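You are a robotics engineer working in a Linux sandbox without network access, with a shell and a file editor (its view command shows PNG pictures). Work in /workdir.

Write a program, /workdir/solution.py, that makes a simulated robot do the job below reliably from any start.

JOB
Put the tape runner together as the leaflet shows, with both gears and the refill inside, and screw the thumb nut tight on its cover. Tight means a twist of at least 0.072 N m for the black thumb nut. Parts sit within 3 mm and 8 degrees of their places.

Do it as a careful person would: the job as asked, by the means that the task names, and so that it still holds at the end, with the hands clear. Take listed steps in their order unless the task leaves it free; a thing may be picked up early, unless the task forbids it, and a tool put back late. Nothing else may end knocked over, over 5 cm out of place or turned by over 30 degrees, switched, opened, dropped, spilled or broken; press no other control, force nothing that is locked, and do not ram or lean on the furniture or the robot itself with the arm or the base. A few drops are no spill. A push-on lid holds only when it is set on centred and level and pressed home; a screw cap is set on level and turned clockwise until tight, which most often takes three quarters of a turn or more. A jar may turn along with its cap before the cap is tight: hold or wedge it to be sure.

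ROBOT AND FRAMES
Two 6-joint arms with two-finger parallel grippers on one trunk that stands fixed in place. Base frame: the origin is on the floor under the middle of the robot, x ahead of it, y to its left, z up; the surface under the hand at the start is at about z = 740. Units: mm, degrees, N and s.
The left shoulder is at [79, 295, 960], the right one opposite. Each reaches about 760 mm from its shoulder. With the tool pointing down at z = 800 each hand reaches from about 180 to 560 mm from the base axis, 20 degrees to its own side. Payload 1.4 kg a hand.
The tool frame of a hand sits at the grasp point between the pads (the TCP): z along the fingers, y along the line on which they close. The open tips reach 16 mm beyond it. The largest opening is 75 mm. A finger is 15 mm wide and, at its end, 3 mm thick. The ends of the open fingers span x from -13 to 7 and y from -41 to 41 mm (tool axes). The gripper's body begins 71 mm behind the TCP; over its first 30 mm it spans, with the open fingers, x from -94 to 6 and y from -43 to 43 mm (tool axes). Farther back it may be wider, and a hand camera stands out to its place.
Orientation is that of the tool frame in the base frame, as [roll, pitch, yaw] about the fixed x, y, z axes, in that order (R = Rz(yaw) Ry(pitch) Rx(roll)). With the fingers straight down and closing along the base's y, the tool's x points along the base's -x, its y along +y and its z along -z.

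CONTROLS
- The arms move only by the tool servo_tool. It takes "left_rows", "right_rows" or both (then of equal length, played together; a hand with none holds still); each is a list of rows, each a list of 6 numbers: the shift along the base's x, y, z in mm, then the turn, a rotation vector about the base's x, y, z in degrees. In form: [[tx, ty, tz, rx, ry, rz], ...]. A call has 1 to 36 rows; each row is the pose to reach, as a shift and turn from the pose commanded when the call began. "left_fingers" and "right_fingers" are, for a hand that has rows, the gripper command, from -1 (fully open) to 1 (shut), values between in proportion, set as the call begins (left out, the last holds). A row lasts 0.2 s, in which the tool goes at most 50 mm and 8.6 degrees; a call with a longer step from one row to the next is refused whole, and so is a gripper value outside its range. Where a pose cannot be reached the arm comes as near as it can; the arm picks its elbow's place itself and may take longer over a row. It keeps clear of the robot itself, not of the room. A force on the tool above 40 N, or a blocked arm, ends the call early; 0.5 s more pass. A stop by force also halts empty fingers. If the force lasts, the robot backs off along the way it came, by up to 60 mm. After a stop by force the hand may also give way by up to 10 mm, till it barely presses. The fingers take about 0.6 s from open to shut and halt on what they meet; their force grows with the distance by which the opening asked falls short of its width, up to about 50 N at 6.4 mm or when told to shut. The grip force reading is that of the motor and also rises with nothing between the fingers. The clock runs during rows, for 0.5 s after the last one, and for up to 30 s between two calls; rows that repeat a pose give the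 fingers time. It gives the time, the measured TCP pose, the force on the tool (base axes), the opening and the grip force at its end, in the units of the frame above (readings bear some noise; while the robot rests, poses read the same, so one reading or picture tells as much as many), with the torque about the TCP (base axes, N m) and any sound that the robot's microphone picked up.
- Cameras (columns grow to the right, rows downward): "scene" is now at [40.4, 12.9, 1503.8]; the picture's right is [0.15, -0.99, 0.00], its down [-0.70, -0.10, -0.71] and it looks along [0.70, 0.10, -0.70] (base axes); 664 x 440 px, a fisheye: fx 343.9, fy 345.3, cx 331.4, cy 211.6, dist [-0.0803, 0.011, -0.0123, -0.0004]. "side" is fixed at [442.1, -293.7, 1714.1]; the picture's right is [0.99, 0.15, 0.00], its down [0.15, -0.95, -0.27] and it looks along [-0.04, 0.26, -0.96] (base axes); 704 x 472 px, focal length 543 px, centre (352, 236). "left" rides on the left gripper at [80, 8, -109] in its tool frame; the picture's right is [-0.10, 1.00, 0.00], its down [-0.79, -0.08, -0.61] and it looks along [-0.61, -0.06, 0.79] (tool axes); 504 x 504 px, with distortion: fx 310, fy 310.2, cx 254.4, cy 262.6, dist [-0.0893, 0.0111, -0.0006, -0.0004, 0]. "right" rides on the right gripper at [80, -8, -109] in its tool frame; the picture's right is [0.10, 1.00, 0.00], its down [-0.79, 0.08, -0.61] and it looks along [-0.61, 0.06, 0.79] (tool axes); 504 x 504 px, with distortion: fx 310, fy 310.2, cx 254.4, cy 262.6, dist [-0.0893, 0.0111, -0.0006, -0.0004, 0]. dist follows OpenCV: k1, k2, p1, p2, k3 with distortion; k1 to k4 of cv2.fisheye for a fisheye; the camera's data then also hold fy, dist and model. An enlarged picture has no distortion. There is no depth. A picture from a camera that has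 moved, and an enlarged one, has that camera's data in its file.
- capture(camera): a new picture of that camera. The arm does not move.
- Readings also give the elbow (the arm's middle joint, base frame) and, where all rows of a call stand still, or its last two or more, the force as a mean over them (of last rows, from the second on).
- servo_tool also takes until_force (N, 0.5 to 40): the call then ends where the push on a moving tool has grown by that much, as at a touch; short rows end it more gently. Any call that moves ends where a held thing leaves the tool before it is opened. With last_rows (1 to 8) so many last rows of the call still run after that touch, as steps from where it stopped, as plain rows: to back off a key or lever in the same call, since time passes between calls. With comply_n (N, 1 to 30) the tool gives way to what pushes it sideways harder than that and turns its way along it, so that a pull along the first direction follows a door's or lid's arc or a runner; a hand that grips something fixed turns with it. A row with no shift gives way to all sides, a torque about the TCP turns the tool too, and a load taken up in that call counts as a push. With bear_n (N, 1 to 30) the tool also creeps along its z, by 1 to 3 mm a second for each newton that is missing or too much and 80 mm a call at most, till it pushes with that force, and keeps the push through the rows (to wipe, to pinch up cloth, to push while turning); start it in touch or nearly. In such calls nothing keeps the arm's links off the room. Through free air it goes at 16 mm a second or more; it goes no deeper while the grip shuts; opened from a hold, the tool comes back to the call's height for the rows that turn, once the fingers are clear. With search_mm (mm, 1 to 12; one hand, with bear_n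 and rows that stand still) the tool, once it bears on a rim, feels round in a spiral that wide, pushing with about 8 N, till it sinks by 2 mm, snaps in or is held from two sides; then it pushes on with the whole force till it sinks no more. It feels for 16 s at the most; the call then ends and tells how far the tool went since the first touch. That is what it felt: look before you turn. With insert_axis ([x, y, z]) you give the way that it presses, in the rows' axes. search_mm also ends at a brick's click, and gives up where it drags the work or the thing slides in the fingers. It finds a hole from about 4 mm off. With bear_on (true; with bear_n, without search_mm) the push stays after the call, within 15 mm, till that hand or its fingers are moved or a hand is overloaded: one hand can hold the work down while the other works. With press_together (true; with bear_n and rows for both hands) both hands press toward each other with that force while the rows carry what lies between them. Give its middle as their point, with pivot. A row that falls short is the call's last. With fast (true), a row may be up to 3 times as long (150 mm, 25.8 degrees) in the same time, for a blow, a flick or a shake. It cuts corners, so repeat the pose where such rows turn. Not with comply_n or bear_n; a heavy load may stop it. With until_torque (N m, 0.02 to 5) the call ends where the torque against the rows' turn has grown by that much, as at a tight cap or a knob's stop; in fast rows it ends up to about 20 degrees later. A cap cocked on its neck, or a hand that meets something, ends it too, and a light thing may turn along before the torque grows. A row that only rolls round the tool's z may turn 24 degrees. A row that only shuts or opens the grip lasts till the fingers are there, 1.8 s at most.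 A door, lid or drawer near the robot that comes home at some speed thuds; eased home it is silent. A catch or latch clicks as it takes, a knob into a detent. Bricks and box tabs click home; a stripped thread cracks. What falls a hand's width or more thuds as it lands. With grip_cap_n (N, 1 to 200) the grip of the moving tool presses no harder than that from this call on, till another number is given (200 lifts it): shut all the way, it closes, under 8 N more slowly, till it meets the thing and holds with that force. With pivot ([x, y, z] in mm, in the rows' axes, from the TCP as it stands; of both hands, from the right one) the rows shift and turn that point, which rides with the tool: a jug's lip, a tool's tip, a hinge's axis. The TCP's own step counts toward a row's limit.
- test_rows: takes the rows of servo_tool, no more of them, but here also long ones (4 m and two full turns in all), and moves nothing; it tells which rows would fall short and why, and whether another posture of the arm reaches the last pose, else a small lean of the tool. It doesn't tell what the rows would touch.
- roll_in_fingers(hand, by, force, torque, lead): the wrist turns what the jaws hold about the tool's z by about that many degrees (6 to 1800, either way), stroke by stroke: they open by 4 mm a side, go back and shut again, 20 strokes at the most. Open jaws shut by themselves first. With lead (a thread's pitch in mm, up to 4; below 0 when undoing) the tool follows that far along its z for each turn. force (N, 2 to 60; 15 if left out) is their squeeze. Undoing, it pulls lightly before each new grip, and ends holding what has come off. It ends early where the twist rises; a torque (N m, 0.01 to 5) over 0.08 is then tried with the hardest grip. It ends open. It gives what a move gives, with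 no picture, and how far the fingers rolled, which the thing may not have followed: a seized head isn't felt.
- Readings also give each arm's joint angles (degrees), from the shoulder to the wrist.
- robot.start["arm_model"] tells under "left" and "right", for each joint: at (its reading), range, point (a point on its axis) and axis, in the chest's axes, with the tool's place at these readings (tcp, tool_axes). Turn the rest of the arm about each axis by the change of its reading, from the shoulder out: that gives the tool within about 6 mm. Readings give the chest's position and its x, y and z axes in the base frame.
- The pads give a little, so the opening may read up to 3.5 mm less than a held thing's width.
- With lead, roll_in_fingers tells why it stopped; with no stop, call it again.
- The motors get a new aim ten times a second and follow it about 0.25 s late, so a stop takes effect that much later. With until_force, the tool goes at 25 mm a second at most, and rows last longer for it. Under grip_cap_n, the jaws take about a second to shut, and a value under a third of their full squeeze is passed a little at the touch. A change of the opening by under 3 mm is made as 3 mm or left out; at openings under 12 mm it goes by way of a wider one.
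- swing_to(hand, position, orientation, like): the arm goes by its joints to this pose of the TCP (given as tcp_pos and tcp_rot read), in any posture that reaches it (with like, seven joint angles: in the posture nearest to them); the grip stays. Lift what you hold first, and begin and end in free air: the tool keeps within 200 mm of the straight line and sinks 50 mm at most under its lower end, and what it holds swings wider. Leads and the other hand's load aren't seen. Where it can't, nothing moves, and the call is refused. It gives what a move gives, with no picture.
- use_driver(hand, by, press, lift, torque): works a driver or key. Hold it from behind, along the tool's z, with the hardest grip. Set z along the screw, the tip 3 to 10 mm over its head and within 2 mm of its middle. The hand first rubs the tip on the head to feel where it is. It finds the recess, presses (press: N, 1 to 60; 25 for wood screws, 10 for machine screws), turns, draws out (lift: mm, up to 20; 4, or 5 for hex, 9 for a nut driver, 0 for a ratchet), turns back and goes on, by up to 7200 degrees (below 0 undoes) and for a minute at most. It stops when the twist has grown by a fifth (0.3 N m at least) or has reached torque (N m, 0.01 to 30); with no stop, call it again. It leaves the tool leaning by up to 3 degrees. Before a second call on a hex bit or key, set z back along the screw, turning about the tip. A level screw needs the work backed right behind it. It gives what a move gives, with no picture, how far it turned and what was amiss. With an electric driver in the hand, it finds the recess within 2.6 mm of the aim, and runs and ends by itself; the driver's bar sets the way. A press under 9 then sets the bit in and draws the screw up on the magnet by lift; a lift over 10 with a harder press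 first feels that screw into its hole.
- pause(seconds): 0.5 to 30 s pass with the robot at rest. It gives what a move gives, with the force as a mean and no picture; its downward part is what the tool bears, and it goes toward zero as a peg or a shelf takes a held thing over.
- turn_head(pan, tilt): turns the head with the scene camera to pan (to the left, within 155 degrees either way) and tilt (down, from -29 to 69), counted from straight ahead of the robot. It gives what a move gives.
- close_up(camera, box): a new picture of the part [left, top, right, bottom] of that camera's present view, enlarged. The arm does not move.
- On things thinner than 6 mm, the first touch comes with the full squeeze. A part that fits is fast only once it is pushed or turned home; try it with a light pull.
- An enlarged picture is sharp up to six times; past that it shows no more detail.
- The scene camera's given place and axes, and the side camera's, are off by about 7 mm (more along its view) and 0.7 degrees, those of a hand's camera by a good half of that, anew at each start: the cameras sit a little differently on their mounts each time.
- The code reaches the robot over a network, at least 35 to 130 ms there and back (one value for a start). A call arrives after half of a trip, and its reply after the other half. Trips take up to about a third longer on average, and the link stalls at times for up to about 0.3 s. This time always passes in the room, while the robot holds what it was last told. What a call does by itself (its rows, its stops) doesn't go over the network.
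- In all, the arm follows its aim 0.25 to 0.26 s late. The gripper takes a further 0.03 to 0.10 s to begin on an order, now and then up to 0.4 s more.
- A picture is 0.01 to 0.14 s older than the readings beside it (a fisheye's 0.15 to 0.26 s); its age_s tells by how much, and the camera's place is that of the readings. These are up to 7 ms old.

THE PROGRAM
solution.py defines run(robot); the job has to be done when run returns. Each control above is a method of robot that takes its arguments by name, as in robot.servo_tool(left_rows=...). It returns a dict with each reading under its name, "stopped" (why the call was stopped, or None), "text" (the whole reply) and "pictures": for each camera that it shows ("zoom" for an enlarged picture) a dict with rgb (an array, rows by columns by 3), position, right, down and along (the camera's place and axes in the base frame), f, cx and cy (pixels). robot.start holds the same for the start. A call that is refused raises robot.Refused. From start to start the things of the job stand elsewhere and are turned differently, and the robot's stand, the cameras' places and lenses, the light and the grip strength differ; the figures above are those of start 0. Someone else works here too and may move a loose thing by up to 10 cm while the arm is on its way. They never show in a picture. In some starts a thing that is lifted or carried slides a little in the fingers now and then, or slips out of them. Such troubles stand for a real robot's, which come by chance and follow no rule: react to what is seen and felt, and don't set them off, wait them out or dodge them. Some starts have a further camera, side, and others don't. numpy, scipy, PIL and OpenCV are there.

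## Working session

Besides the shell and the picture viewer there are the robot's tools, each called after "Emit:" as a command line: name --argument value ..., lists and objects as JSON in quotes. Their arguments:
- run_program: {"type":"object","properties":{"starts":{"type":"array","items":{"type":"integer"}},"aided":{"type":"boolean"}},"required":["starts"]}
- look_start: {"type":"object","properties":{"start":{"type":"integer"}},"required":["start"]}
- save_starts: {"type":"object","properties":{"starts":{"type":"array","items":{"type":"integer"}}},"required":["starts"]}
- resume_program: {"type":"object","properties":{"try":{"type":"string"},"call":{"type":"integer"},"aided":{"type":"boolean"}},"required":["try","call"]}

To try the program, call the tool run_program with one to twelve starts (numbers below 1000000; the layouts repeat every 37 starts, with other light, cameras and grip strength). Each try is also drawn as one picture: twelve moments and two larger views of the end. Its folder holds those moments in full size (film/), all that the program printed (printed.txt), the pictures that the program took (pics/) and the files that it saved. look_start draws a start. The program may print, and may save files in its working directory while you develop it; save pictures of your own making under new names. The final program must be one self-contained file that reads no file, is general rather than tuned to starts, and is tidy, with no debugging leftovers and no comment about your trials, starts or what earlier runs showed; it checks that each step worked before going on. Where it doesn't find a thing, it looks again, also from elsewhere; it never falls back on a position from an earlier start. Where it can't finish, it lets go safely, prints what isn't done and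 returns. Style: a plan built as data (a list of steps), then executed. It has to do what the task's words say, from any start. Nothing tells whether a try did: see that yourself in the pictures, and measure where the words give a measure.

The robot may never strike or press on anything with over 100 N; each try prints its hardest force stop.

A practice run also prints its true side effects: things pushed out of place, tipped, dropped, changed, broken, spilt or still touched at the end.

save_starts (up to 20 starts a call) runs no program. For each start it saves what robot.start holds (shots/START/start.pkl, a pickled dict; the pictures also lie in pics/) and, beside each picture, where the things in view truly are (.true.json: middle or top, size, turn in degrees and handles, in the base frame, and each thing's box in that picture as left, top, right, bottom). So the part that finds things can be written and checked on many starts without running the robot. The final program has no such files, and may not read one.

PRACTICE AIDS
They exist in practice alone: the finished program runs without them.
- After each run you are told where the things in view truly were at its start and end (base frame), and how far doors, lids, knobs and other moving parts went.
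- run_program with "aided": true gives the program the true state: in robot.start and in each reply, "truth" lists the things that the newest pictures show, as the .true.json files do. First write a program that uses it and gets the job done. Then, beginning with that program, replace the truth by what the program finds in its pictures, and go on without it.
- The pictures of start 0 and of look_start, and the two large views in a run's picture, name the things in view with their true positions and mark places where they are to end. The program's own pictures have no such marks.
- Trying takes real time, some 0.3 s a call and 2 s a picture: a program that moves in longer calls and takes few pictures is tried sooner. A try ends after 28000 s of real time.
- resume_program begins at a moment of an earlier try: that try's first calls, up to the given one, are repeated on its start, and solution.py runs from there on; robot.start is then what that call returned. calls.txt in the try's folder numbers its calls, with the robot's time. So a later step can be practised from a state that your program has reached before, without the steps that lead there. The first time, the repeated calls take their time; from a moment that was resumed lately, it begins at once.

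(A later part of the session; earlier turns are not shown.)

```bash
cd /workdir; sed -n 830,1220p main.py
```

```text
CARRY = 36        # height over the board at which parts are carried, clear of the stud
MAP_CELLS = np.stack(np.meshgrid(np.arange(150, 820), np.arange(-520, 540), BOARD_TOP + 6, indexing="ij"), -1)[:, :, 0]
HEAD_ANGLES = ((0, 58), (20, 48), (-20, 48), (0, 67))


class Bench:
    """Where the shell and the parts are, and how they are found."""

    def __init__(self, link, arms):
        self.link, self.arms = link, arms
        self.board = self.shell = None  # the shell as it first lay in its cradle, and as it was last seen
        self.places = dict.fromkeys((RED_GEAR, BLUE_GEAR, REFILL, COVER, NUT))
        self.fitted = []
        self.nut_height = np.inf        # over the cover

    def use(self, arm):
        for other in self.arms:
            if other is not arm:
                other.park()
        return arm

    def seat_of(self, part):
        return self.shell @ pose(at=part.seat)

    def is_over_cradle(self):
        gap = difference(self.shell, self.board)
        return np.hypot(*gap[:2]) < 8 and abs(gap[5]) < 16

    def is_cradled(self):
        return self.is_over_cradle() and abs(difference(self.shell, self.board)[5]) < 7 and tilt_of(self.shell) < 2 \
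            and apply(self.shell, NOSE.seat)[2] < BOARD_TOP + COVER_TOP + 2.5

    def things(self, but=None):
        """The shell and all parts whose places are known."""
        things = [(part, self.seat_of(part)) for part in [SHELL] + self.fitted] + list(self.places.items())
        return [(part, place) for part, place in things if part is not but and place is not None]

    def beyond_board(self, points):
        """How far points lie outside the board, along and across it."""
        return np.abs(apply(invert(self.board), points)[..., :2] - BOARD_MIDDLE) - BOARD_HALF

    def room_round(self, part, place):
        """How far a part at this place is from the nearest other thing, seen from above."""
        points = apply(place, part.points())
        return min(other.distance(apply(invert(at), points) * [1, 1, 0] + [0, 0, 1]).min()
                   for other, at in self.things(part))

    def crowding(self, frame, width, ignoring):
        """Cost of how near the hand comes to things at this pose; infinite if it meets one."""
        points = apply(frame, hand_points(width))
        if (points[:, 2] < BOARD_TOP + 1 - BOARD_THICKNESS * (self.beyond_board(points).max(1) > 2)).any():
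            return np.inf
        low = points[points[:, 2] < BOARD_TOP + CARRY]
        for part, place in self.things(ignoring):
            near = low[np.linalg.norm(low - place[:3, 3], axis=1) < 110]
            if len(near) and part.distance(apply(invert(place), near)).min() < 2 * (part in self.places):
                return np.inf
        local = apply(invert(self.board), points)
        return max(0, (local[:, 1] - .45 * (local[:, 2] + BOARD_THICKNESS)).max() - LEAFLET_FOOT + 15) / 6

    def where_to_seek(self, part):
        """The cells of the map in which a part may lie."""
        x, y = MAP_CELLS[..., 0], MAP_CELLS[..., 1]
        if part is SHELL:
            return (x > 185) & (x < 680) & (abs(y) < 330)
        local = apply(invert(self.board), MAP_CELLS)
        cells = (x > 185) & (self.beyond_board(MAP_CELLS).max(-1) < 170) & (local[..., 1] < LEAFLET_FOOT + 20)
        if part is NUT and COVER not in self.fitted:
            cells &= SHELL.distance(local * [1, 1, 0] + [0, 0, 1]) > 3
        return cells

    def identify(self, part, top_view, in_view, close_up):
        """Of the patches in a top view that could be the part, the one whose close-up fits it best."""
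        fits = []
        for cell in blobs(top_view, part, in_view & self.where_to_seek(part), 3):
            guess = pose(at=(*MAP_CELLS[cell][:2], BOARD_TOP))
            reach = part.span() - part.radius + 20
            picture = close_up(apply(guess, [[-reach, 0, 0], [reach, 0, 0], [0, -reach, 0], [0, reach, 0]]))
            tilt = .3 if part is SHELL else 8
            fits.append(search(part, picture, [guess], .8 * part.radius, trust((50, 50, .3), (tilt, tilt, 50)),
                               (0,) if part.round else range(0, 360, 8)))
            if fits[-1][1] > .72:
                break
        place, quality = best_of(fits)
        return place if quality > .25 else None

    def survey(self, head):
        """Take the arms out of the head camera's view and find the shell and the loose parts with it."""
        for arm in self.arms:
            arm.park()
        self.link.call("turn_head", pan=head[0], tilt=head[1])
        lens = self.link.call("capture", camera="scene")["pictures"]["scene"]

        def close_up(points):
            data = self.link.close_up("scene", box_round(lens, camera_pose(lens), points))
            return Picture(data, camera_pose(data))

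        halves = [close_up(half[::60, ::48].reshape(-1, 3)).map(half) for half in np.array_split(MAP_CELLS, 2, axis=1)]
        top_view, in_view = (np.hstack(pair) for pair in zip(*halves))
        if self.board is None:
            place = self.identify(SHELL, top_view, in_view, close_up)
            if place is None:
                return
            self.board = self.shell = levelled(place, BOARD_TOP)
        for part in self.places:
            self.places[part] = self.identify(part, top_view, in_view, close_up)

    def scan(self, part):
        """Seek a part with the hand cameras, from above each stretch of the board."""
        for along, across in itertools.product((0, -170, 170), (-60, 60)):
            target = apply(self.board, (*(BOARD_MIDDLE + [along, across]), 0))
            arm = self.use(max(self.arms, key=lambda arm: arm.side * target[1]))
            if arm.go_to_see(target, clearance=130):
                self.places[part] = self.identify(part, *arm.picture(target[None], 400).map(MAP_CELLS), arm.picture)
                if self.places[part] is not None:
                    return

    def seek(self, part):
        """Find a part whose place is not known, looking from ever other places."""
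        for head in HEAD_ANGLES:
            if self.shell is None or part is not SHELL and self.places[part] is None:
                self.survey(head)
        if self.shell is not None and part is not SHELL and self.places[part] is None:
            self.scan(part)
        if self.shell is None or part is not SHELL and self.places[part] is None:
            raise Trouble(f"the {part.name} is not in sight")

    def resting_poses(self, part, place):
        """Ways in which a part seen about here may lie: flat, on the shell, or tipped over the board's edge."""
        level = levelled(place, BOARD_TOP)
        points = apply(level, part.points())
        beyond = self.beyond_board(points)
        guesses = [level] if beyond.max(1).min() < 12 else []
        if beyond.max(1).min() > -12:
            guesses.append(raised(level, -BOARD_THICKNESS))
        middle = pose(at=part.middle())
        if SHELL.distance(apply(invert(self.shell), points)).min() < 5:
            tilts = [(0, 0, 0)] + [(*tilt, 0) for tilt in arc(0, 24 if part.round else 10, 6)[:, :2]]
            guesses += [moved(level @ middle, (0, 0, height), tilt) @ invert(middle)
                        for height in (7, 15, 23) for tilt in tilts]
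        outward = np.sign(apply(invert(self.board), level[:3, 3])[:2] - BOARD_MIDDLE)
        for axis in (0, 1):
            if beyond[:, axis].min() < 12 and beyond[:, axis].max() > -12:
                hinge = np.cross([0, 0, 1], self.board[:3, axis] * outward[axis])
                guesses += [moved(level @ middle, (0, 0, -2), hinge * tilt) @ invert(middle)
                            for tilt in ((22, 42) if part.round else (10, 20))]
        return guesses

    def note(self, part, place):
        self.places[part] = place if tilt_of(place) > 2.5 else levelled(place)
        return self.places[part]

    def inspect(self, arm, part):
        """Measure a loose part with a hand camera, from a second side if need be."""
        rough = self.places[part]
        for spin in (0, 45, -45):
            if self.use(arm).go_to_see(apply(rough, part.middle()), spin=spin):
                picture = arm.picture(apply(rough, part.points()), 18)
                place, quality = search(part, picture, [rough] + self.resting_poses(part, rough), 20,
                                        trust((30, 30, 5), (6, 6, 20)), (0,) if part.round else (-10, -5, 0, 5, 10))
                if quality > .5:
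                    return self.note(part, place)
                if quality < .2:
                    break
        self.places[part] = None
        raise Trouble(f"the {part.name} is not where it was seen")

    def sight_shell(self, arm, doubt=3, also=()):
        """Measure where the shell has got to, past the parts on it or by its cover; the nut may have taken it along."""
        mark = COVER if COVER in self.fitted else SHELL
        prior = levelled(self.shell, BOARD_TOP) @ pose(at=mark.seat)
        picture = arm.picture(apply(prior, mark.points()), 6)
        covering = [(part, self.seat_of(part)) for part in self.fitted + list(also) if mark is SHELL or part is NUT]
        if arm.load:
            covering.append((arm.load[0], arm.tool() @ arm.load[1]))
        for part, place in covering:
            picture.hide([apply(place, points) for points in part.shell_points()], 2)
        stiffness = trust((doubt, doubt, .5), (.3, .3, doubt / 2))
        place, quality = fit_near(mark, picture, prior, stiffness)
        if quality < .7:
            place, quality = better((place, quality), search(mark, picture, [prior], 6, stiffness, (-3, 0, 3)))
        if quality < .75 and NUT in also:
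            guesses = [self.seat_of(COVER), self.board @ pose(at=COVER.seat)] + [raised(prior, z) for z in (0, 5, 14)]
            astray = search(COVER, arm.picture(prior[None, :3, 3], 90), guesses, 14, trust((8, 8, 4), (5, 5, 20)),
                            range(0, 360, 8))
            place, quality = better((place, quality), astray)
        if quality > .45:
            self.shell = place @ invert(pose(at=mark.seat))
        return quality > .45

    def sight_nut(self, arm):
        """How high over the cover the nut stands on the stud; infinite if it is not seen there."""
        has_cover = self.sight_shell(arm, 2, [NUT])
        foot = self.shell @ pose(at=(0, 0, COVER_TOP))
        picture = arm.picture(apply(self.seat_of(NUT), NUT.points()), 12)
        axes = [foot] + [levelled(foot)] * int(tilt_of(foot) > 1.5)
        guesses = [axis @ pose(at=(0, 0, height)) for axis in axes for height in (0, 2.5, 5, 7.5, 10, 13)]
        place, quality = best_of(refine(NUT_ON_COVER, picture, guess, guess, trust((1, 1, 3), (.5, .5, 5)))
                                 for guess in guesses)
        self.nut_height = place[2, 3] - foot[2, 3] if has_cover and quality > .22 else np.inf
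        return self.nut_height

    def stayed_behind(self, arm, before):
        """Whether the runner has stayed where it was, rather than come along with the hand from this pose."""
        still = self.seat_of(COVER)
        picture = arm.picture(apply(still, COVER.points()), 15)
        picture.hide([apply(arm.tool() @ arm.load[1], NUT.points())], 2)
        stays, follows = (fit_near(COVER, picture, prior, trust((1.5, 1.5, .5), (1, 1, 2)))[1]
                          for prior in (still, arm.tool() @ invert(before) @ still))
        return stays > max(.5, follows + .1)

    def sight_load(self, arm):
        """Measure how the held part sits in the fingers, which keep it square to their line."""
        part, hold = arm.load
        expected, line = arm.tool() @ hold, arm.tool()[:3, 1]
        axes = np.column_stack([np.cross(line, expected[:3, 2]), line, expected[:3, 2]])
        picture = arm.picture(apply(expected, part.points()), 8)
        fit = fit_near(part, picture, expected, trust((2, .8, 1.2), (.5, 2.5, 5), axes))
        if fit[1] < .65:
            pinch = pose(at=apply(arm.tool(), [1, 0, 12]))
            guesses = [moved(pinch, turn=line * swing) @ invert(pinch) @ expected for swing in (0, 10, -10, 22, -22)]
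            slid = search(part, picture, guesses, 8, trust((5, 1.5, 4), (.8, 8, 20), axes),
                          (0,) if part.round else range(-35, 36, 5))
            fit = better(fit, slid)
        if fit[1] < .3:
            raise Trouble(f"the {part.name} cannot be made out in the fingers")
        arm.load = part, invert(arm.tool()) @ fit[0]

    def is_seated(self, arm, part, spin):
        """Look whether the part is in its seat; if it is not, note where it lies."""
        self.use(arm).open()
        if not arm.go_to_see(apply(self.seat_of(part), part.middle()), spin=spin, lean=20 * (part is NUT),
                             clearance=CARRY + 6):
            raise Trouble(f"the {arm.name} arm gets no view of the shell")
        released, self.places[part] = self.places.get(part), None
        if part is NUT:
            return self.sight_nut(arm) < ON_STUD
        self.sight_shell(arm, also=[part])
        seat = self.seat_of(part)
        picture = arm.picture(apply(seat, part.points()), 12)
        picture.hide([apply(self.shell, [(*point[:2], z) for point in arc(0, 3, 8)
                                         for z in (part.seat[2] + part.height, SHELL.height)])], .5)
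        guesses = [seat, raised(seat, 4)] + [released] * (released is not None)
        home, astray = fit_near(part, picture, seat, trust((2, 2, 1), (1, 1, 3))), \
            search(part, picture, guesses, 5, trust((2, 2, 3), 4))
        place, quality = home if home[1] > astray[1] - .05 else astray
        if quality < .35:
            return False
        self.note(part, place)
        gap = difference(place, seat)
        return np.hypot(*gap[:2]) < 4.5 and abs(gap[2]) < 2 and tilt_of(invert(seat) @ place) < 3 \
            and (part.round or abs(gap[5]) < 7)


# ----------------------------------------------------------------------------- planning

DEAD_END = 40  # cost of a spot from which no one hold takes the part to the shell
LEANS = (-40, -28, -14, 0, 10, 20, 30, 40, 48)


@dataclass
class Hold:
    """A way to hold a part, with the tool's pose in the part's frame."""
    tool: np.ndarray
    lean: float
    skew: float
    opening: float
    width: float
    cost: float
    in_bore: int = 0  # for a pinch, the side of the finger that is in the bore


def holds(part):
    """Holds across the part.  Leaning the hand about the fingers' line adds reach."""
    for yaw, skew, lean in itertools.product(range(0, 360, 15 if part.round else 180), part.grip_skews, LEANS):
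        rotation = rot_z(yaw + skew) @ rot_y(-lean) @ DOWN
        tip = np.array([1 + max(lean, 0) / 12, 0, 16])
        lowest = min(rotation[2] @ ([x, 0, 16] - tip) for x in (-4.5, 7))
        yield Hold(pose(rotation, [0, 0, part.grip_floor - lowest] - rotation @ tip), lean, skew,
                   min(OPEN, part.grip_width + 14 + abs(skew) / 3), part.grip_width,
                   (lean / (30 if lean > -20 else 20)) ** 2 + (skew / 16) ** 2)


def pinches(part):
    """Holds with a corner of one finger in the bore and the other finger behind the part; they reach farthest."""
    opening = part.radius + 4
    for skew, lean, side in itertools.product(range(-90, 91, 15), range(31, 67, 7), (1, -1) if part.bore else ()):
        rotation = rot_z(skew - 90 * side) @ rot_y(-lean) @ DOWN
        back, up = min(4.5, .8 * part.bore) * np.array(cos_sin(lean))
        on_axis = [7 - back, side * (opening / 2 + 1.5), 16 - up]
        yield Hold(pose(rotation, [0, 0, part.height] - rotation @ on_axis), lean, 0, opening, part.radius - part.bore,
                   3 + (skew / 50) ** 2 + ((lean - 42) / 14) ** 2, side)


class Planner:
    """Chooses arm and hold, and a place on the board to change the hold where one will not do."""

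    def __init__(self, bench):
        self.bench = bench

    def reach_cost(self, arm, part, frame, opening):
        cost = arm.strain(frame)
        if np.isfinite(cost):
            high = raised(frame, max(0, BOARD_TOP + CARRY + 26 - frame[2, 3]))
            cost += arm.strain(high) / 2 + self.bench.crowding(frame, opening, part)
        return cost

    def pick_cost(self, arm, part, place, hold):
        return hold.cost + self.reach_cost(arm, part, place @ hold.tool, hold.opening)

    def picks(self, part, place):
        """All ways to take the part from this place, the cheapest first: (cost, arm, hold)."""
        ways = itertools.product(self.bench.arms, [*holds(part), *pinches(part)])
        return sorted(((self.pick_cost(arm, part, place, hold), arm, hold) for arm, hold in ways), key=lambda pick: pick[0])

    def seating(self, arm, part, tool):
        """For a part held like this: the cost of seating it, its pose on the shell, and the room to turn it."""
        seats, costs = [pose(rot_z(-yaw), part.seat) for yaw in range(0, 360 if part.round else 1, 10)], []
        for seat in seats:
            frame = self.bench.shell @ seat @ tool
            turned = abs((bearing(-frame[:, 0]) - arm.azimuth(frame[:3, 3]) + 180) % 360 - 180)
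            costs.append(self.reach_cost(arm, part, frame, part.grip_width + 8) + turned / 200)
        cost, first, span = min((max((2 * costs)[first:first + span // 10 + 1]) + (part.spans[0] - span) / 40, first, span)
                                for first in range(len(seats)) for span in part.spans)
        return cost + (tilt_of(tool @ pose(DOWN)) / 17) ** 2, seats[first], span

    def seating_holds(self, part):
        """The holds, with their arm and cost, in which the part can go onto the shell."""
        options, known = [], {}
        for arm, hold in itertools.product(self.bench.arms, holds(part)):
            if abs(hold.skew) <= 10 and -20 < hold.lean <= 40:
                key = (arm, hold.lean) if part.round else id(hold)
                if not part.round or key not in known:
                    known[key] = self.seating(arm, part, hold.tool)[0] + abs(hold.skew) / 8
                if np.isfinite(known[key]):
                    options.append((known[key], arm, hold))
        return options

    def best_seating(self, part):
        """For a part on the shell: the best arm and hold, the part's pose to begin with, and the room to turn."""
        options = self.seating_holds(part)
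        if not options:
            raise Trouble(f"no hand gets at the {part.name}")
        _, arm, hold = min(options, key=lambda option: option[0])
        return arm, hold, *self.seating(arm, part, hold.tool)[1:]

    def spots(self, part, seating_holds):
        """Free places on the board, with the cost of taking the part from there to the shell."""
        bench, found = self.bench, []
        cheapest = sorted(seating_holds, key=lambda option: option[0])[:48]
        for x, y, yaw in itertools.product(range(-200, 201, 50), range(-90, 91, 45),
                                           (0,) if part.round else range(0, 360, 30)):
            place = bench.board @ pose(rot_z(yaw), (*(BOARD_MIDDLE + [x, y]), 0))
            if bench.beyond_board(apply(place, part.points())).max() < -8 and bench.room_round(part, place) > 24:
                cost = DEAD_END
                for seating_cost, arm, hold in cheapest:
                    if seating_cost < cost:
                        cost = min(cost, seating_cost + self.pick_cost(arm, part, place, hold))
                found.append((cost, place))
        return sorted(found, key=lambda spot: spot[0])

    def staging(self, arm, part, place, frame, opening, spots):
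        """Cost and tool pose of the best way to lay down a part at this place in a hand at this frame.

        It is laid flat if that can be done, else as it hangs.
        """
        lowest = np.vstack([apply(place, part.points()), apply(frame, hand_points(opening))])[:, 2].min()
        best = np.inf, None
        for extra, foot in enumerate((place, levelled(place, lowest - 2))):
            for (cost, spot), yaw in itertools.product(spots, range(0, 360 if part.round else 1, 30)):
                if cost + extra < best[0]:
                    goal = spot @ pose(rot_z(yaw)) @ invert(foot) @ frame
                    total = cost + extra + self.reach_cost(arm, part, goal, opening)
                    best = min(best, (total, goal), key=lambda option: option[0])
        return best

    def plans(self, part):
        """Ways to take the part, the best first: (arm, hold, whether it goes straight onto the shell)."""
        place, seating_holds = self.bench.places[part], self.seating_holds(part)
        plans = [(cost + self.pick_cost(arm, part, place, hold), arm, hold, True) for cost, arm, hold in seating_holds]
        if min((plan[0] for plan in plans), default=np.inf) > 5:
            spots = self.spots(part, seating_holds)
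            for cost, arm, hold in self.picks(part, place)[:12]:
                cost += 3 + self.staging(arm, part, place, place @ hold.tool, hold.opening, spots)[0]
                plans.append((cost, arm, hold, False))
        return [plan[1:] for plan in sorted(plans, key=lambda plan: plan[0]) if np.isfinite(plan[0])]


# ----------------------------------------------------------------------------- screwing

TIGHT = .15  # N m beyond the wrist's own friction: twice what the nut needs, and less than the grip passes on
```

```bash
cd /workdir; sed -n 1220,1610p main.py; cat dev/mend.py dev/dbg.py
```

```text
TIGHT = .15  # N m beyond the wrist's own friction: twice what the nut needs, and less than the grip passes on
PRESS = 18   # how far the command lies below the gripped nut, to keep the runner down between the cradle's pegs


def grip_nut(arm, grip):
    if np.linalg.norm(arm.settle(grip, 1.2, 1.5, 8)[:3]) > 4.5 or not 16 < arm.shut(NUT.grip_force) < 25:
        raise Trouble("the fingers missed the thumb nut")


class Screwing:
    """Turns a hand about the stud, in strokes that begin at one pose."""

    def __init__(self, bench, arm, aim, span):
        self.bench, self.arm, self.aim = bench, arm, aim
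        self.span, self.turned, self.lead = span - 10, 0, 0

    def press(self, lead):
        self.arm.servo([self.arm.reach(raised(self.arm.tool(), self.lead - lead))] * REST)
        self.lead = lead

    def turn(self, angle, rest=0, leeway=12):
        """Turn clockwise, drawing the hand half way back to where it should be."""
        arm, stud = self.arm, pose(at=self.bench.shell[:3, 3])
        if self.lead:
            self.aim = raised(self.aim, arm.tool()[2, 3] - self.aim[2, 3])
        frames = [stud @ pose(rot_z(-part)) @ invert(stud) @ self.aim
                  for part in np.linspace(0, angle, int(abs(angle) / 7.2) + 2)]
        path = [arm.reach(frame) for frame in frames]
        stopped = arm.servo(path[1:] + path[-1:] * rest, (arm.joints() + path[0]) / 2)["stopped"]
        self.aim, self.turned = frames[-1], self.turned + angle
        if stopped or np.linalg.norm(difference(self.aim, arm.tool())[:3]) > leeway:
            raise Trouble(f"the hand was hindered in turning the nut: {stopped or 'it left its path'}")

    def twist(self, readings=1):
        """The torque against a clockwise turn, as a mean."""
        values = [self.arm.reading("moment")[2]]
        while len(values) < readings:
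            self.arm.link.call("pause", seconds=.5)
            values.append(self.arm.reading("moment")[2])
        return np.mean(values)

    def stroke(self):
        """Go through one stroke, yielding the twist after each step of it."""
        steps = int(np.ceil(self.span / 30))
        for _ in range(steps):
            if self.turned + self.span / steps > self.span + 1:
                break
            self.turn(self.span / steps)
            yield self.twist()

    def rewind(self):
        """Let go of the nut and turn back, a little above it."""
        path = [self.arm.reach(raised(self.arm.tool(), rise)) for rise in [self.lead / 2] * 3 + [self.lead + 5] * 2]
        self.arm.servo(path, fingers=NUT.grip_width + 30)
        self.aim, self.lead = raised(self.aim, 5), 0
        self.turn(-self.turned, REST, 20)

    def runs_tight(self, grip, friction):
        """Grip the nut at this pose and turn it through a stroke; true once the twist has risen to stay."""
        grip_nut(self.arm, grip)
        along_pads = np.cross(grip[:3, 1], [0, 0, 1])
        self.aim = moved(grip, along_pads * (along_pads @ difference(self.arm.tool(), grip)[:3]))
        self.press(PRESS)
        for twist in self.stroke():
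            if self.arm.reading("width") < 16:
                raise Trouble("the fingers slid off the thumb nut")
            if twist - friction > .7 * TIGHT:
                self.turn(7)
                if self.twist(4) - friction > TIGHT:
                    return True
        return False


# ------------------------------------------------------------------------------ the job

class Job:
    def __init__(self, robot):
        self.link = Link(robot)
        self.arms = [Arm(self.link, name) for name in ("left", "right")]
        self.bench = Bench(self.link, self.arms)
        self.planner = Planner(self.bench)
        self.offered = {}  # for each part that has been lowered onto the shell, the arm that did it
        self.spins = itertools.cycle((0, 40, -40))       # from which side a part on the shell is looked at anew
        self.pinch_aims = itertools.cycle((-1, -4, 1.5))  # how far beyond the bore's middle a finger is set down

    def prepare(self, shell):
        self.bench.board = self.bench.shell = None
        self.bench.seek(shell)
        for arm in self.arms:
            calibrate(self.bench.use(arm), self.bench.shell)

    def locate(self, part):
        bench = self.bench
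        bench.seek(part)
        plans = self.planner.plans(part)
        nearest = max(self.arms, key=lambda arm: arm.side * bench.places[part][1, 3])
        bench.inspect(plans[0][0] if plans else nearest, part)

    def approach(self, part):
        """Bring a hand over the part and look at it again; returns the plan that this was done for."""
        bench, place = self.bench, self.bench.places[part]
        for arm, hold, direct in self.planner.plans(part)[:10]:
            above = moved(place @ hold.tool, place[:3, 2] * (part.height - part.grip_floor + 20))
            high = raised(above, max(0, BOARD_TOP + CARRY + 16 - above[2, 3]))
            if arm.solve(above) is not None and arm.solve(high) is not None \
                    and bench.use(arm).can_take(high, above, place @ hold.tool):
                break
        else:
            raise Trouble(f"no hand gets at the {part.name} where it lies")
        arm.travel(high)
        arm.open(hold.opening)
        arm.slide(above)
        picture = arm.picture(apply(place, part.points()), 8)
        place, quality = search(part, picture, [place], 8, trust((5, 5, 1.5), (1.5, 1.5, 5)))
        if quality < .4:
            bench.places[part] = None
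            raise Trouble(f"the {part.name} has been moved")
        bench.note(part, place)
        return arm, hold, direct

    def pick(self, part, arm, hold):
        place = self.bench.places[part]
        goal = place @ hold.tool
        over = moved(goal, place[:3, 2] * (part.height - part.grip_floor + 4))
        arm.slide(over)
        arm.settle(over, 1.2, 3, 3)
        if hold.in_bore:
            self.lower(arm, moved(goal, np.cross(goal[:3, 1], place[:3, 2]) * next(self.pinch_aims)), 3)
        else:
            arm.slide(raised(goal, 1), 5)
            if np.linalg.norm(arm.settle(goal, 1, 1)[:3]) > 3.5:
                raise Trouble(f"the fingers did not get round the {part.name}")
        if not -5 < arm.shut(part.grip_force) - hold.width < 3 + abs(hold.skew) / 3:
            raise Trouble(f"the fingers missed the {part.name}")
        in_hand = invert(arm.tool()) @ place
        in_hand[1, 3] = hold.in_bore * (part.radius + part.bore) / 2
        arm.load = part, in_hand
        arm.rise(CARRY)
        self.bench.sight_load(arm)

    def let_go(self, arm):
        part = arm.load[0]
        self.bench.places[part] = arm.tool() @ arm.load[1]
        arm.open(arm.reading("width") + 10)
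        arm.slide(raised(arm.tool(), part.height + 6))
        arm.rise(CARRY)

    def lay_down(self, arm):
        part, place = arm.load[0], arm.tool() @ arm.load[1]
        spots = self.planner.spots(part, self.planner.seating_holds(part))
        goal = self.planner.staging(arm, part, place, arm.tool(), arm.reading("width") + 10, spots)[1]
        if goal is None:
            raise Trouble(f"there is no room to lay the {part.name} down")
        arm.travel(raised(goal, CARRY + 3))
        arm.slide(raised(goal, 3))
        arm.settle(goal, 3, 1, 4)
        self.let_go(arm)

    def fetch(self, part):
        """Get the part into a hand, in a hold in which it can go onto the shell."""
        for _ in range(4):
            for arm in self.arms:
                if arm.load:
                    self.lay_down(arm)
            self.locate(part)
            arm, hold, direct = self.approach(part)
            self.pick(part, arm, hold)
            if direct and np.isfinite(self.planner.seating(arm, part, invert(arm.load[1]))[0]):
                return arm
        raise Trouble(f"no hold on the {part.name} suits the shell")

    def line_up(self, arm):
        """Bring the held part just over its seat; returns the tool's goal and the room to turn there."""
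        bench, part = self.bench, arm.load[0]
        cost, seat, span = self.planner.seating(arm, part, invert(arm.load[1]))
        if np.isinf(cost):
            raise Trouble(f"the hold on the {part.name} does not suit the shell")
        over = raised(bench.shell @ seat @ invert(arm.load[1]), CARRY + 3 - part.seat[2])
        aside = min((moved(over, over[:3, 1] * [side, side, 0]) for side in (75, -75)),
                    key=lambda frame: arm.strain(frame) + bench.crowding(frame, OPEN, part))
        arm.travel(aside if np.isfinite(arm.strain(aside)) else over)
        bench.sight_shell(arm)
        arm.travel(over)
        arm.slide(raised(bench.shell @ seat @ invert(arm.load[1]), part.guide + 7))
        bench.sight_load(arm)
        bench.sight_shell(arm, 1)
        return bench.shell @ seat @ invert(arm.load[1]), span

    def lower(self, arm, goal, guide):
        """Lower the held part to the goal, feeling round wherever it catches; true if it got there."""
        arm.settle(raised(goal, guide + 4), .6, 2.5, 8, sink=5)
        lead, felt, offset = 0, 0, np.zeros(6)
        for _ in range(70):
            gap, before = difference(goal, arm.tool()), arm.tool()[2, 3]
            step, is_free = np.zeros(6), -gap[2] > guide + 1.5
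            if lead < 9 + 8 * is_free:
                step = .5 * gap * (1 if -gap[2] > guide - 2 else .3)
                step[2] = -min(3, 11 + 8 * is_free - lead)
            elif -gap[2] < 1.5 or -gap[2] < 3 and felt >= 4:
                break
            elif felt == 30:
                return False
            else:
                felt += 1
                swing = min(1, .5 + felt / 16) * np.r_[4 * np.array(cos_sin(felt * 160)), 0, 0, 0, 2 * np.sin(felt * 2)]
                step, offset = swing - offset + gap * [.25, .25, 0, .25, .25, .25], swing
            arm.nudge(step, 1 if step[2] else 3)
            sunk = before - arm.tool()[2, 3]
            lead = max(0, lead - sunk - step[2])
            if is_free and sunk > 1:
                lead = min(lead, 3)
        arm.nudge(np.r_[0, 0, .6 * lead, 0, 0, 0] - offset)
        return -gap[2] < 3

    def thread_takes(self, arm, goal, span):
        """Give the held nut a first turn and see whether it is on the thread; in doubt, whether it lifts the runner."""
        bench, screwing = self.bench, Screwing(self.bench, arm, goal, min(span, 130))
        screwing.press(PRESS - 4)
        list(screwing.stroke())
        screwing.press(3)
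        if bench.sight_nut(arm) < ON_THREAD:
            return True
        low = arm.tool()
        arm.slide(raised(low, 22), 5)
        if bench.stayed_behind(arm, low):
            return False
        self.lower(arm, low, 5)
        return True

    def insert(self, part):
        bench = self.bench
        arm = self.offered.get(part)
        if not arm or any(arm.load for arm in self.arms) or not bench.is_seated(arm, part, next(self.spins)):
            arm = self.offered[part] = self.fetch(part)
            for _ in range(3):
                goal, span = self.line_up(arm)
                is_down = self.lower(arm, goal, part.guide)
                if self.thread_takes(arm, goal, span) if part is NUT else is_down:
                    break
                arm.rise(CARRY)
            else:
                raise Trouble(f"the {part.name} would not go on")
            self.let_go(arm)
            if not bench.is_seated(arm, part, 0):
                raise Trouble(f"the {part.name} is not in its place")
        bench.fitted.append(part)
        del bench.places[part]

    def nut_hold(self):
        """Where on the shell the nut is taken: low, so that the fingers have all of its height."""
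        return pose(at=(0, 0, COVER_TOP + max(self.bench.nut_height - 2, -.5)))

    def cradle(self):
        """Carry the runner by its nut back between the pegs, or as far round as the hand gets."""
        bench, options = self.bench, []
        askew = bearing((invert(bench.board) @ bench.shell)[:, 0])
        for arm, hold, rest in itertools.product(self.arms, holds(NUT), (0, .5, .75)):
            grip, goal = (shell @ self.nut_hold() @ hold.tool for shell in (bench.shell, bench.board @ pose(rot_z(rest * askew))))
            cost = sum(arm.strain(raised(frame, rise)) for frame in (grip, goal) for rise in (0, 20))
            options.append((cost + (hold.lean / 17) ** 2 + 40 * rest, arm, grip, goal))
        _, arm, grip, goal = min(options, key=lambda option: option[0])
        bench.use(arm).rise(CARRY + 4)
        arm.travel(raised(grip, 18))
        arm.open(NUT.grip_width + 30)
        grip_nut(arm, grip)
        arm.slide(raised(grip, 15))
        arm.slide(raised(goal, 12))
        self.lower(arm, goal, 5)
        arm.open(NUT.grip_width + 30)
        arm.rise(CARRY + 4)
        bench.shell = goal @ invert(grip) @ bench.shell
        bench.is_seated(arm, NUT, 0)

    def sweep_nose(self):
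        """Lead the cover's nose to and fro between loose fingers, so that it drops off a peg or the shell's lip."""
        bench, lying = self.bench, levelled(self.bench.shell, BOARD_TOP)
        arm, hold, seat, _ = self.planner.best_seating(NOSE)
        astride = lying @ seat @ hold.tool
        bench.use(arm).rise(CARRY + 4)
        arm.travel(raised(astride, CARRY))
        arm.open(NOSE.grip_width + 14)
        arm.slide(raised(astride, 18))
        arm.settle(raised(astride, 18), 1.5, 3, 3)
        arm.slide(astride, 5)
        arm.open(NOSE.grip_width + 4)
        side = np.sign(difference(bench.board, lying)[5])
        for turn in (side * 7, -side * 7, 0):
            goal = pose(bench.board[:3, :3] @ rot_z(turn), lying[:3, 3]) @ seat @ hold.tool
            arm.slide(pose(astride[:3, :3], goal[:3, 3]), 1.5)
        arm.open(NOSE.grip_width + 14)
        arm.rise(CARRY + 4)
        bench.is_seated(arm, NUT, 0)

    def run_down(self):
        """Turn the nut stroke by stroke; true once it is tight, false if it or the runner is out of place."""
        bench = self.bench
        arm, hold, seat, span = self.planner.best_seating(NUT)
        screwing = Screwing(bench, arm, raised(bench.shell @ seat @ hold.tool, 16), span)
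        bench.use(arm).travel(screwing.aim)
        friction = np.median(list(screwing.stroke()))
        is_tight = False
        for _ in range(4500 // span):
            screwing.rewind()
            height = bench.sight_nut(arm)
            if is_tight and height < 1.8:
                return True
            if height > ON_STUD or not bench.is_cradled():
                return False
            is_tight = screwing.runs_tight(bench.shell @ self.nut_hold() @ pose(seat[:3, :3]) @ hold.tool, friction)
        raise Trouble("the thumb nut does not get tight on the cover")

    def tighten(self, nut):
        bench = self.bench
        remedies = itertools.cycle((self.sweep_nose, self.cradle))
        for _ in range(10):
            if bench.nut_height > ON_STUD and nut in bench.fitted:
                bench.fitted.remove(nut)
            if nut not in bench.fitted:
                self.insert(nut)
            if not bench.is_over_cradle():
                self.cradle()
            elif not bench.is_cradled():
                next(remedies)()
            elif self.run_down():
                return
        raise Trouble("the runner does not stay in its cradle, or the nut on its stud")

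    def clear(self, _):
        for arm in self.arms:
            if arm.load:
                self.lay_down(arm)
            arm.park()

    def recover(self):
        """After trouble: give up a part that has left the fingers or may be on the thread; get the hands up."""
        for arm in self.arms:
            if arm.load:
                part, gap = arm.load[0], difference(arm.tool() @ arm.load[1], self.bench.seat_of(NUT))
                if arm.has_lost() or part is NUT and np.hypot(*gap[:2]) < 6 and gap[2] < 7:
                    self.bench.places[part] = arm.load = None
            if not arm.parked:
                if not arm.load:
                    arm.open(arm.reading("width") + 10)
                arm.rise(CARRY + 4)
                if not arm.load:
                    arm.open()


PLAN = [
    ("find the shell and calibrate the arms", Job.prepare, SHELL),
    ("put the red gear on the tall stud", Job.insert, RED_GEAR),
    ("put the blue gear on the short post", Job.insert, BLUE_GEAR),
    ("put the refill over both hubs", Job.insert, REFILL),
    ("put the cover on", Job.insert, COVER),
    ("start the thumb nut on the stud", Job.insert, NUT),
    ("screw the thumb nut tight", Job.tighten, NUT),
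]
STAND_DOWN = ("let go and take the hands clear", Job.clear, None)
ATTEMPTS = 6


def carry_out(job, title, action, part):
    """Try a step until its own checks pass; false if they never do."""
    for _ in range(ATTEMPTS):
        try:
            action(job, part)
            return True
        except Trouble as trouble:
            print(f"Trying to {title}: {trouble}.")
        try:
            job.recover()
        except Trouble as trouble:
            print(f"Getting the hands up: {trouble}.")
    return False


def run(robot):
    job = Job(robot)
    undone = list(itertools.dropwhile(lambda step: carry_out(job, *step), PLAN))
    if not carry_out(job, *STAND_DOWN):
        undone.append(STAND_DOWN)
    if undone:
        print("Not done: " + "; ".join(title for title, _, _ in undone) + ".")
    else:
        print("The tape runner is together and its thumb nut is tight.")
from dbg import *
def tline():
    return '; '.join(f"{k.split()[-1]} {[int(x) for x in t['centre']]} {t['yaw']:.0f}/{t['tilt']}" for k,t in S['truth'].items() if k.split()[-1] in('cover','nut','shell'))
wrap(M.Bench,'is_seated',after=lambda r,s,*a:log('  MEND',tline(),'over',s.is_over_cradle(),'cradled',s.is_cradled()))
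_sl=M.Arm.slide
def slide(s,*a,**k):
    r=_sl(s,*a,**k)
    if inspect.stack()[1].function=='sweep_nose': log('   slide',M.difference(s.tool(),a[0])[:3],s.reading('ft_force'))
    return r
M.Arm.slide=slide
class Done(Exception): pass
def fin(s): log('RUNDOWN');raise Done
M.Job.run_down=fin
def mend(robot,state,call):
    def go():
        job=restore(robot,state);S['n']=call;b=job.bench
        for a in job.arms: a.parked=a.parked and a.name!='left';a.load=None
        if M.NUT not in b.fitted: b.fitted.append(M.NUT);del b.places[M.NUT]
        arm=job.offered[M.NUT]=job.arms[0];arm.open(32);arm.slide(M.raised(arm.tool(),15));arm.rise(M.CARRY)
        b.is_seated(arm,M.NUT,0)
        try: M.carry_out(job,*M.PLAN[-1])
        except Done: pass
    guarded(go)
"""Development wrapper: logs fits, moves and truth, and saves the job's state for resuming."""
import sys, time, pickle, traceback, functools, inspect, os
sys.path.insert(0,'/workdir')
import numpy as np, cv2
import main as M
np.set_printoptions(precision=1,suppress=True,linewidth=200)
LOG=open('dbg.txt','w');FITS=[];S=dict(n=0,truth={},depth=0,t0=time.time(),job=None)
NAMES={'shell':'grey runner shell','red gear':'large red gear','blue gear':'small blue gear','refill':'tape refill','cover':'teal runner cover','thumb nut':'black thumb nut'}
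def log(*a): print(f"[{S['n']}]",*a,file=LOG,flush=True)
def ps(P): return 'None' if P is None else f"{P[:3,3]} yaw {M.bearing(P[:,0]):.1f} tilt {M.tilt_of(P):.1f}"
class Rob:
    def __init__(s,r): s.r=r;s.start=r.start;s.Refused=r.Refused
    def __getattr__(s,name):
        f=getattr(s.r,name)
        def g(**kw):
            S['n']+=1;r=f(**kw)
            if r.get('pictures'):
                S['truth']={t['name']:t for t in r.get('truth',[])}
            if r.get('stopped'): log('  STOP',r['stopped'])
            for k in r:
                if 'sound' in k or 'heard' in k: log('  SOUND',k,r[k])
            if name=='test_rows' and 'fall short' in r['text']: log('  TEST',r['text'][:170])
            return r
        return g
_P=M.Picture.__init__
def pinit(s,data,camera):
    _P(s,data,camera);s.data=data;s.n=S['n'];s.truth=S['truth']
M.Picture.__init__=pinit
PICS={}
def wrapfit(name):
    f=getattr(M,name)
    def g(part,pic,*a,**k):
        S['depth']+=1
        try: r=f(part,pic,*a,**k)
        finally: S['depth']-=1
        if not S['depth']:
            who=inspect.stack()[1].function;t=pic.truth.get(NAMES[part.name])
            log(f'  {who} {part.name} q={r[1]:.2f}',ps(r[0]),f"| true mid-est {np.array(t['centre'])-M.apply(r[0],part.middle())} yaw {t['yaw']} tilt {t['tilt']}" if t else '')
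            if pic.n not in PICS: PICS[pic.n]=dict(png=cv2.imencode('.png',pic.data['rgb'])[1],data={k:v for k,v in pic.data.items() if k!='rgb'},camera=pic.camera,truth=pic.truth)
            FITS.append(dict(fn=name,who=who,part=part.name,n=pic.n,hidden=np.packbits(pic.hidden),a=a,k=k,r=r))
        return r
    setattr(M,name,g)
wrapfit('search');wrapfit('fit_near')
_ref=M.refine

def wrap(cls,name,before=None,after=None):
    f=getattr(cls,name)
    @functools.wraps(f)
    def g(*a,**k):
        if before: before(*a,**k)
        r=f(*a,**k)
        if after: after(r,*a,**k)
        return r
    setattr(cls,name,g)
def nm(a): return [getattr(x,'name','') for x in a if hasattr(x,'name')]
for n in [n for n in vars(M.Job) if not n.startswith('_') and n not in('use','nut_hold')]:
    wrap(M.Job,n,before=lambda s,*a,n=n,**k:log(n,nm(a),f"t={time.time()-S['t0']:.0f}"))
wrap(M,'solve_errors',after=lambda r,arm,sh,si,tips:log(f'  cal {arm.name} n={len(si)} tips={len(tips)} misfit {r:.2f} zero',arm.zero,'mount',arm.mount[:3,3],'base',arm.base[:3,3]))
wrap(M.Arm,'settle',after=lambda r,*a,**k:log('  settle',r))
wrap(M.Arm,'shut',after=lambda r,*a,**k:log('  shut',r))
wrap(M.Planner,'plans',after=lambda r,s,p:log('  plans',len(r),[(a.name,round(M.bearing(-h.tool[:,0])),h.lean,h.skew,h.in_bore,d) for a,h,d in r[:2]]))
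wrap(M.Bench,'sight_load',after=lambda r,s,arm:log('  in hand',arm.load[1][:3,3],'up',np.degrees(arm.load[1][:2,2]),'x',np.degrees(arm.load[1][1,0]).round(1)))
TRACE={'on':False}
wrap(M.Arm,'nudge',after=lambda r,arm,step,*a,**k:TRACE['on'] and log('    nudge',step,'->',(M.difference(arm.tool(),TRACE['goal'])),arm.reading('ft_force')))
def lo(s,arm,goal,*a): TRACE.update(on=True,goal=goal)
wrap(M.Job,'lower',before=lo,after=lambda r,*a:(TRACE.update(on=False),log('  lower ->',r)))
PARTS={p.name:p for p in (M.SHELL,M.RED_GEAR,M.BLUE_GEAR,M.REFILL,M.COVER,M.NUT)}
def snapshot(job,title):
    b=job.bench
    st=dict(nut_height=b.nut_height,shell=b.shell,board=b.board,offered={p.name:a.name for p,a in job.offered.items()},places={p.name:v for p,v in b.places.items()},fitted=[p.name for p in b.fitted],
        arms=[dict(zero=a.zero,mount=a.mount,base=a.base,drawn_mount=a.drawn_mount,slack=a.slack,parked=a.parked,lens=a.lens,load=a.load and (a.load[0].name,a.load[1])) for a in job.arms])
    pickle.dump(st,open(f"state_{S['n']}.pkl",'wb'));log('STATE',title)
def restore(robot,path):
    st=pickle.load(open(path,'rb'));R=Rob(robot);S['n']=int(path.split('_')[-1][:-4])
    R.start=dict(robot.start,pictures={n:a['lens'] for n,a in zip(('left','right'),st['arms'])})
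    job=M.Job(R);b=job.bench;b.shell=st['shell'];b.nut_height=st.get('nut_height',5);b.board=st.get('board',st['shell']);job.offered={PARTS[k]:job.arms[v=='right'] for k,v in st.get('offered',{}).items()};b.places={PARTS[k]:v for k,v in st['places'].items()};b.fitted=[PARTS[k] for k in st['fitted']]
    for a,d in zip(job.arms,st['arms']):
        a.__dict__.update(d);a.load=d['load'] and (PARTS[d['load'][0]],d['load'][1])
    return job
M.PLAN[:]=[(t,(lambda job,part,f=f,t=t:(getattr(job,f.__name__)(part),snapshot(job,t))[0]),p) for t,f,p in M.PLAN]
def guarded(fn):
    try: fn()
    except Exception:
        log(traceback.format_exc()[-700:]);print(traceback.format_exc()[-200:])
    finally:
        log('END',f"t={time.time()-S['t0']:.0f}");pickle.dump(dict(fits=FITS,pics=PICS),open('fits.pkl','wb'))
def run(robot): guarded(lambda:M.run(Rob(robot)))
_T=M.Trouble.__init__
def tinit(s,*a): _T(s,*a);log('TROUBLE',*a)
M.Trouble.__init__=tinit
def resume(robot,path,first,last=99,attempts=None):
    def go():
        job=restore(robot,path)
        if attempts: M.ATTEMPTS=attempts
        for step in M.PLAN[first:last]:
            if not M.carry_out(job,*step): break
        M.carry_out(job,*M.STAND_DOWN)
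    guarded(go)
def _hold(s,force):
    T=s.tool();log('HOLD',f"{s.name[0]}{M.bearing(-T[:,0]):.0f}/{M.tilt_of(T@M.pose(M.DOWN)):.0f}")
wrap(M.Job,'pick',before=lambda s,p,a,h:h.in_bore and log('EASY?PINCH'))
wrap(M.Arm,'shut',before=lambda s,force,*a,**k:_hold(s,force))

wrap(M.Bench,'is_seated',after=lambda r,s,arm,part,*a:log('  SEATED',part.name,r))
for n in ('survey','scan'): wrap(M.Bench,n,after=lambda r,s,*a,n=n:log(n.upper(),nm(a) or a,[p.name for p,v in s.places.items() if v is None]))
_sn=M.Bench.sight_nut
def sight_nut(s,arm):
    keep=[];f=M.refine
    def g(part,pic,*a,**k):
        r=f(part,pic,*a,**k)
        if part is M.NUT_ON_COVER: keep.append((r[1],pic,r,a))
        return r
    M.refine=g
    try: h=_sn(s,arm)
    finally: M.refine=f
    q,pic,r,a=max(keep,key=lambda k:k[0]);t=pic.truth.get('black thumb nut');c=pic.truth.get('teal runner cover')
    PICS[pic.n]=dict(png=cv2.imencode('.png',pic.data['rgb'])[1],data={k:v for k,v in pic.data.items() if k!='rgb'},camera=pic.camera,truth=pic.truth)
    FITS.append(dict(fn='refine',who='sight_nut',part='thumb nut',n=pic.n,hidden=np.packbits(pic.hidden),a=a,k={},r=r))
    log(f'  NUT h={h:.1f} q={q:.2f}',t and (t['centre'],t['yaw'],t['tilt']),c and (c['centre'],c['yaw'],c['tilt']))
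    return h
M.Bench.sight_nut=sight_nut
wrap(M.Screwing,'twist',after=lambda r,s,*a:log(f'    twist {r:.3f} {a or ""} at {s.turned:.0f}',M.difference(s.arm.tool(),s.aim)[:3],s.arm.reading('width'),s.arm.reading('ft_force')))
wrap(M.Screwing,'runs_tight',after=lambda r,s,g,fr:r and log(f'  TIGHT friction {fr:.3f}'))
wrap(M.Screwing,'__init__',after=lambda r,s,b,arm,aim,span:log('  SCREW',arm.name,span,f'lean {M.tilt_of(aim@M.pose(M.DOWN)):.0f}'))
wrap(M.Job,'thread_takes',after=lambda r,*a:log('  TAKES',r))
def auto(robot,runs,steps=1,attempts=3):
    """Resume from whichever saved state of these runs has the robot's present time."""
    import glob
    found=[]
    for r in runs:
        for d in glob.glob(f'/workdir/runs/{r}*'):
            if not os.path.exists(d+'/calls.txt'): continue
            times={int(l.split()[0]):float(l.split()[1]) for l in open(d+'/calls.txt') if l[0].isdigit()}
            for f in glob.glob(d+'/state_*.pkl'):
                n=int(f.split('_')[-1][:-4])
                if n in times: found.append((abs(times[n]-robot.start['time_s']),f))
    f=min(found)[1];st=pickle.load(open(f,'rb'));first=1+len(st['fitted'])
    log('RESUME',f,min(found)[0]);resume(robot,f,first,first+steps,attempts)
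_fo=M.Arm.follow
def follow(s,w,*a,**k):
    try: return _fo(s,w,*a,**k)
    except M.Trouble:
        log('   follow gap',M.difference(s.tool(w[-1]),s.tool()),s.reading('ft_force'));raise
M.Arm.follow=follow
def hard_only(robot):
    """Calibrate, then only get the awkward parts to a good place."""
    def free(job,part):
        for _ in range(4):
            job.locate(part);pl=job.planner
            if pl.picks(part,job.bench.places[part])[0][0]<2: log('EASY',part.name);return
            arm,hold,_=job.approach(part);job.pick(part,arm,hold);job.lay_down(arm)
    def go():
        job=M.Job(Rob(robot));M.ATTEMPTS=4
        M.carry_out(job,*M.PLAN[0])
        for p in (M.BLUE_GEAR,M.REFILL,M.COVER):
            pl=job.bench.places[p]
            if pl is None or M.tilt_of(pl)>4 or job.planner.picks(p,pl)[0][0]>2 or job.bench.beyond_board(pl[:3,3]).max()>0:
                M.carry_out(job,'free '+p.name,free,p)
    guarded(go)
def hard_resume(robot,path,parts,tries=3):
    def go():
        job=restore(robot,path);pl=job.planner
        def free(job,part):
            for _ in range(tries):
                job.locate(part)
                if pl.picks(part,job.bench.places[part])[0][0]<2: log('EASY',part.name);return
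                arm,hold,_=job.approach(part);job.pick(part,arm,hold);job.lay_down(arm)
        M.ATTEMPTS=2
        for p in parts: M.carry_out(job,'free',free,p)
    guarded(go)
def which(robot,runs):
    import glob
    found=[]
    for r in runs:
        for d in glob.glob(f'/workdir/runs/{r}*'):
            if not os.path.exists(d+'/calls.txt'): continue
            times={int(l.split()[0]):float(l.split()[1]) for l in open(d+'/calls.txt') if l[0].isdigit()}
            for f in glob.glob(d+'/state_*.pkl'):
                n=int(f.split('_')[-1][:-4])
                if n in times: found.append((abs(times[n]-robot.start['time_s']),f))
    log('RESUME',min(found));return min(found)[1]
```

Emit:
resume_program --try "049_start149" --call 372 --aided true

```text
start 149: the program ran to its end; ended at 519 s after 24 calls; force stops 0; side effects: none; picture: runs/054_start149/film.png
truly, at the start (base frame, mm): large red gear middle [359.0, 141.0, 756.0], turned 165.0 degrees; small blue gear middle [397.0, -254.0, 747.0], turned -143.0 degrees; tape refill middle [549.0, 152.0, 745.0], turned -96.0 degrees; teal runner cover middle [510.0, -111.0, 758.0], turned -55.0 degrees; black thumb nut middle [313.0, 59.0, 754.0], turned -23.0 degrees; runner parts board middle [395.0, 80.0, 747.0], turned -90.0 degrees; grey runner shell middle [430.0, 76.0, 762.0], turned -90.0 degrees; tape runner leaflet middle [708.0, 76.0, 873.0], turned -96.0 degrees
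truly, at the end (base frame, mm): teal runner cover middle [429.0, 77.0, 760.0], turned -91.0 degrees; black thumb nut middle [430.0, 104.0, 779.0], turned -81.0 degrees; grey runner shell middle [430.0, 76.0, 762.0], turned -91.0 degrees; runner parts board middle [395.0, 80.0, 747.0], turned -90.0 degrees; tape runner leaflet middle [708.0, 76.0, 873.0], turned -96.0 degrees; red foam heart middle [537.0, -489.0, 754.0], turned -90.0 degrees; foam sticker f middle [540.0, -423.0, 754.0], turned -90.0 degrees; foam sticker o middle [540.0, -555.0, 754.0], turned -90.0 degrees; foam sticker c middle [618.0, -489.0, 754.0], turned -90.0 degrees; foam sticker p middle [618.0, -423.0, 754.0], turned -90.0 degrees; foam sticker n middle [618.0, -555.0, 754.0], turned -90.0 degrees
```

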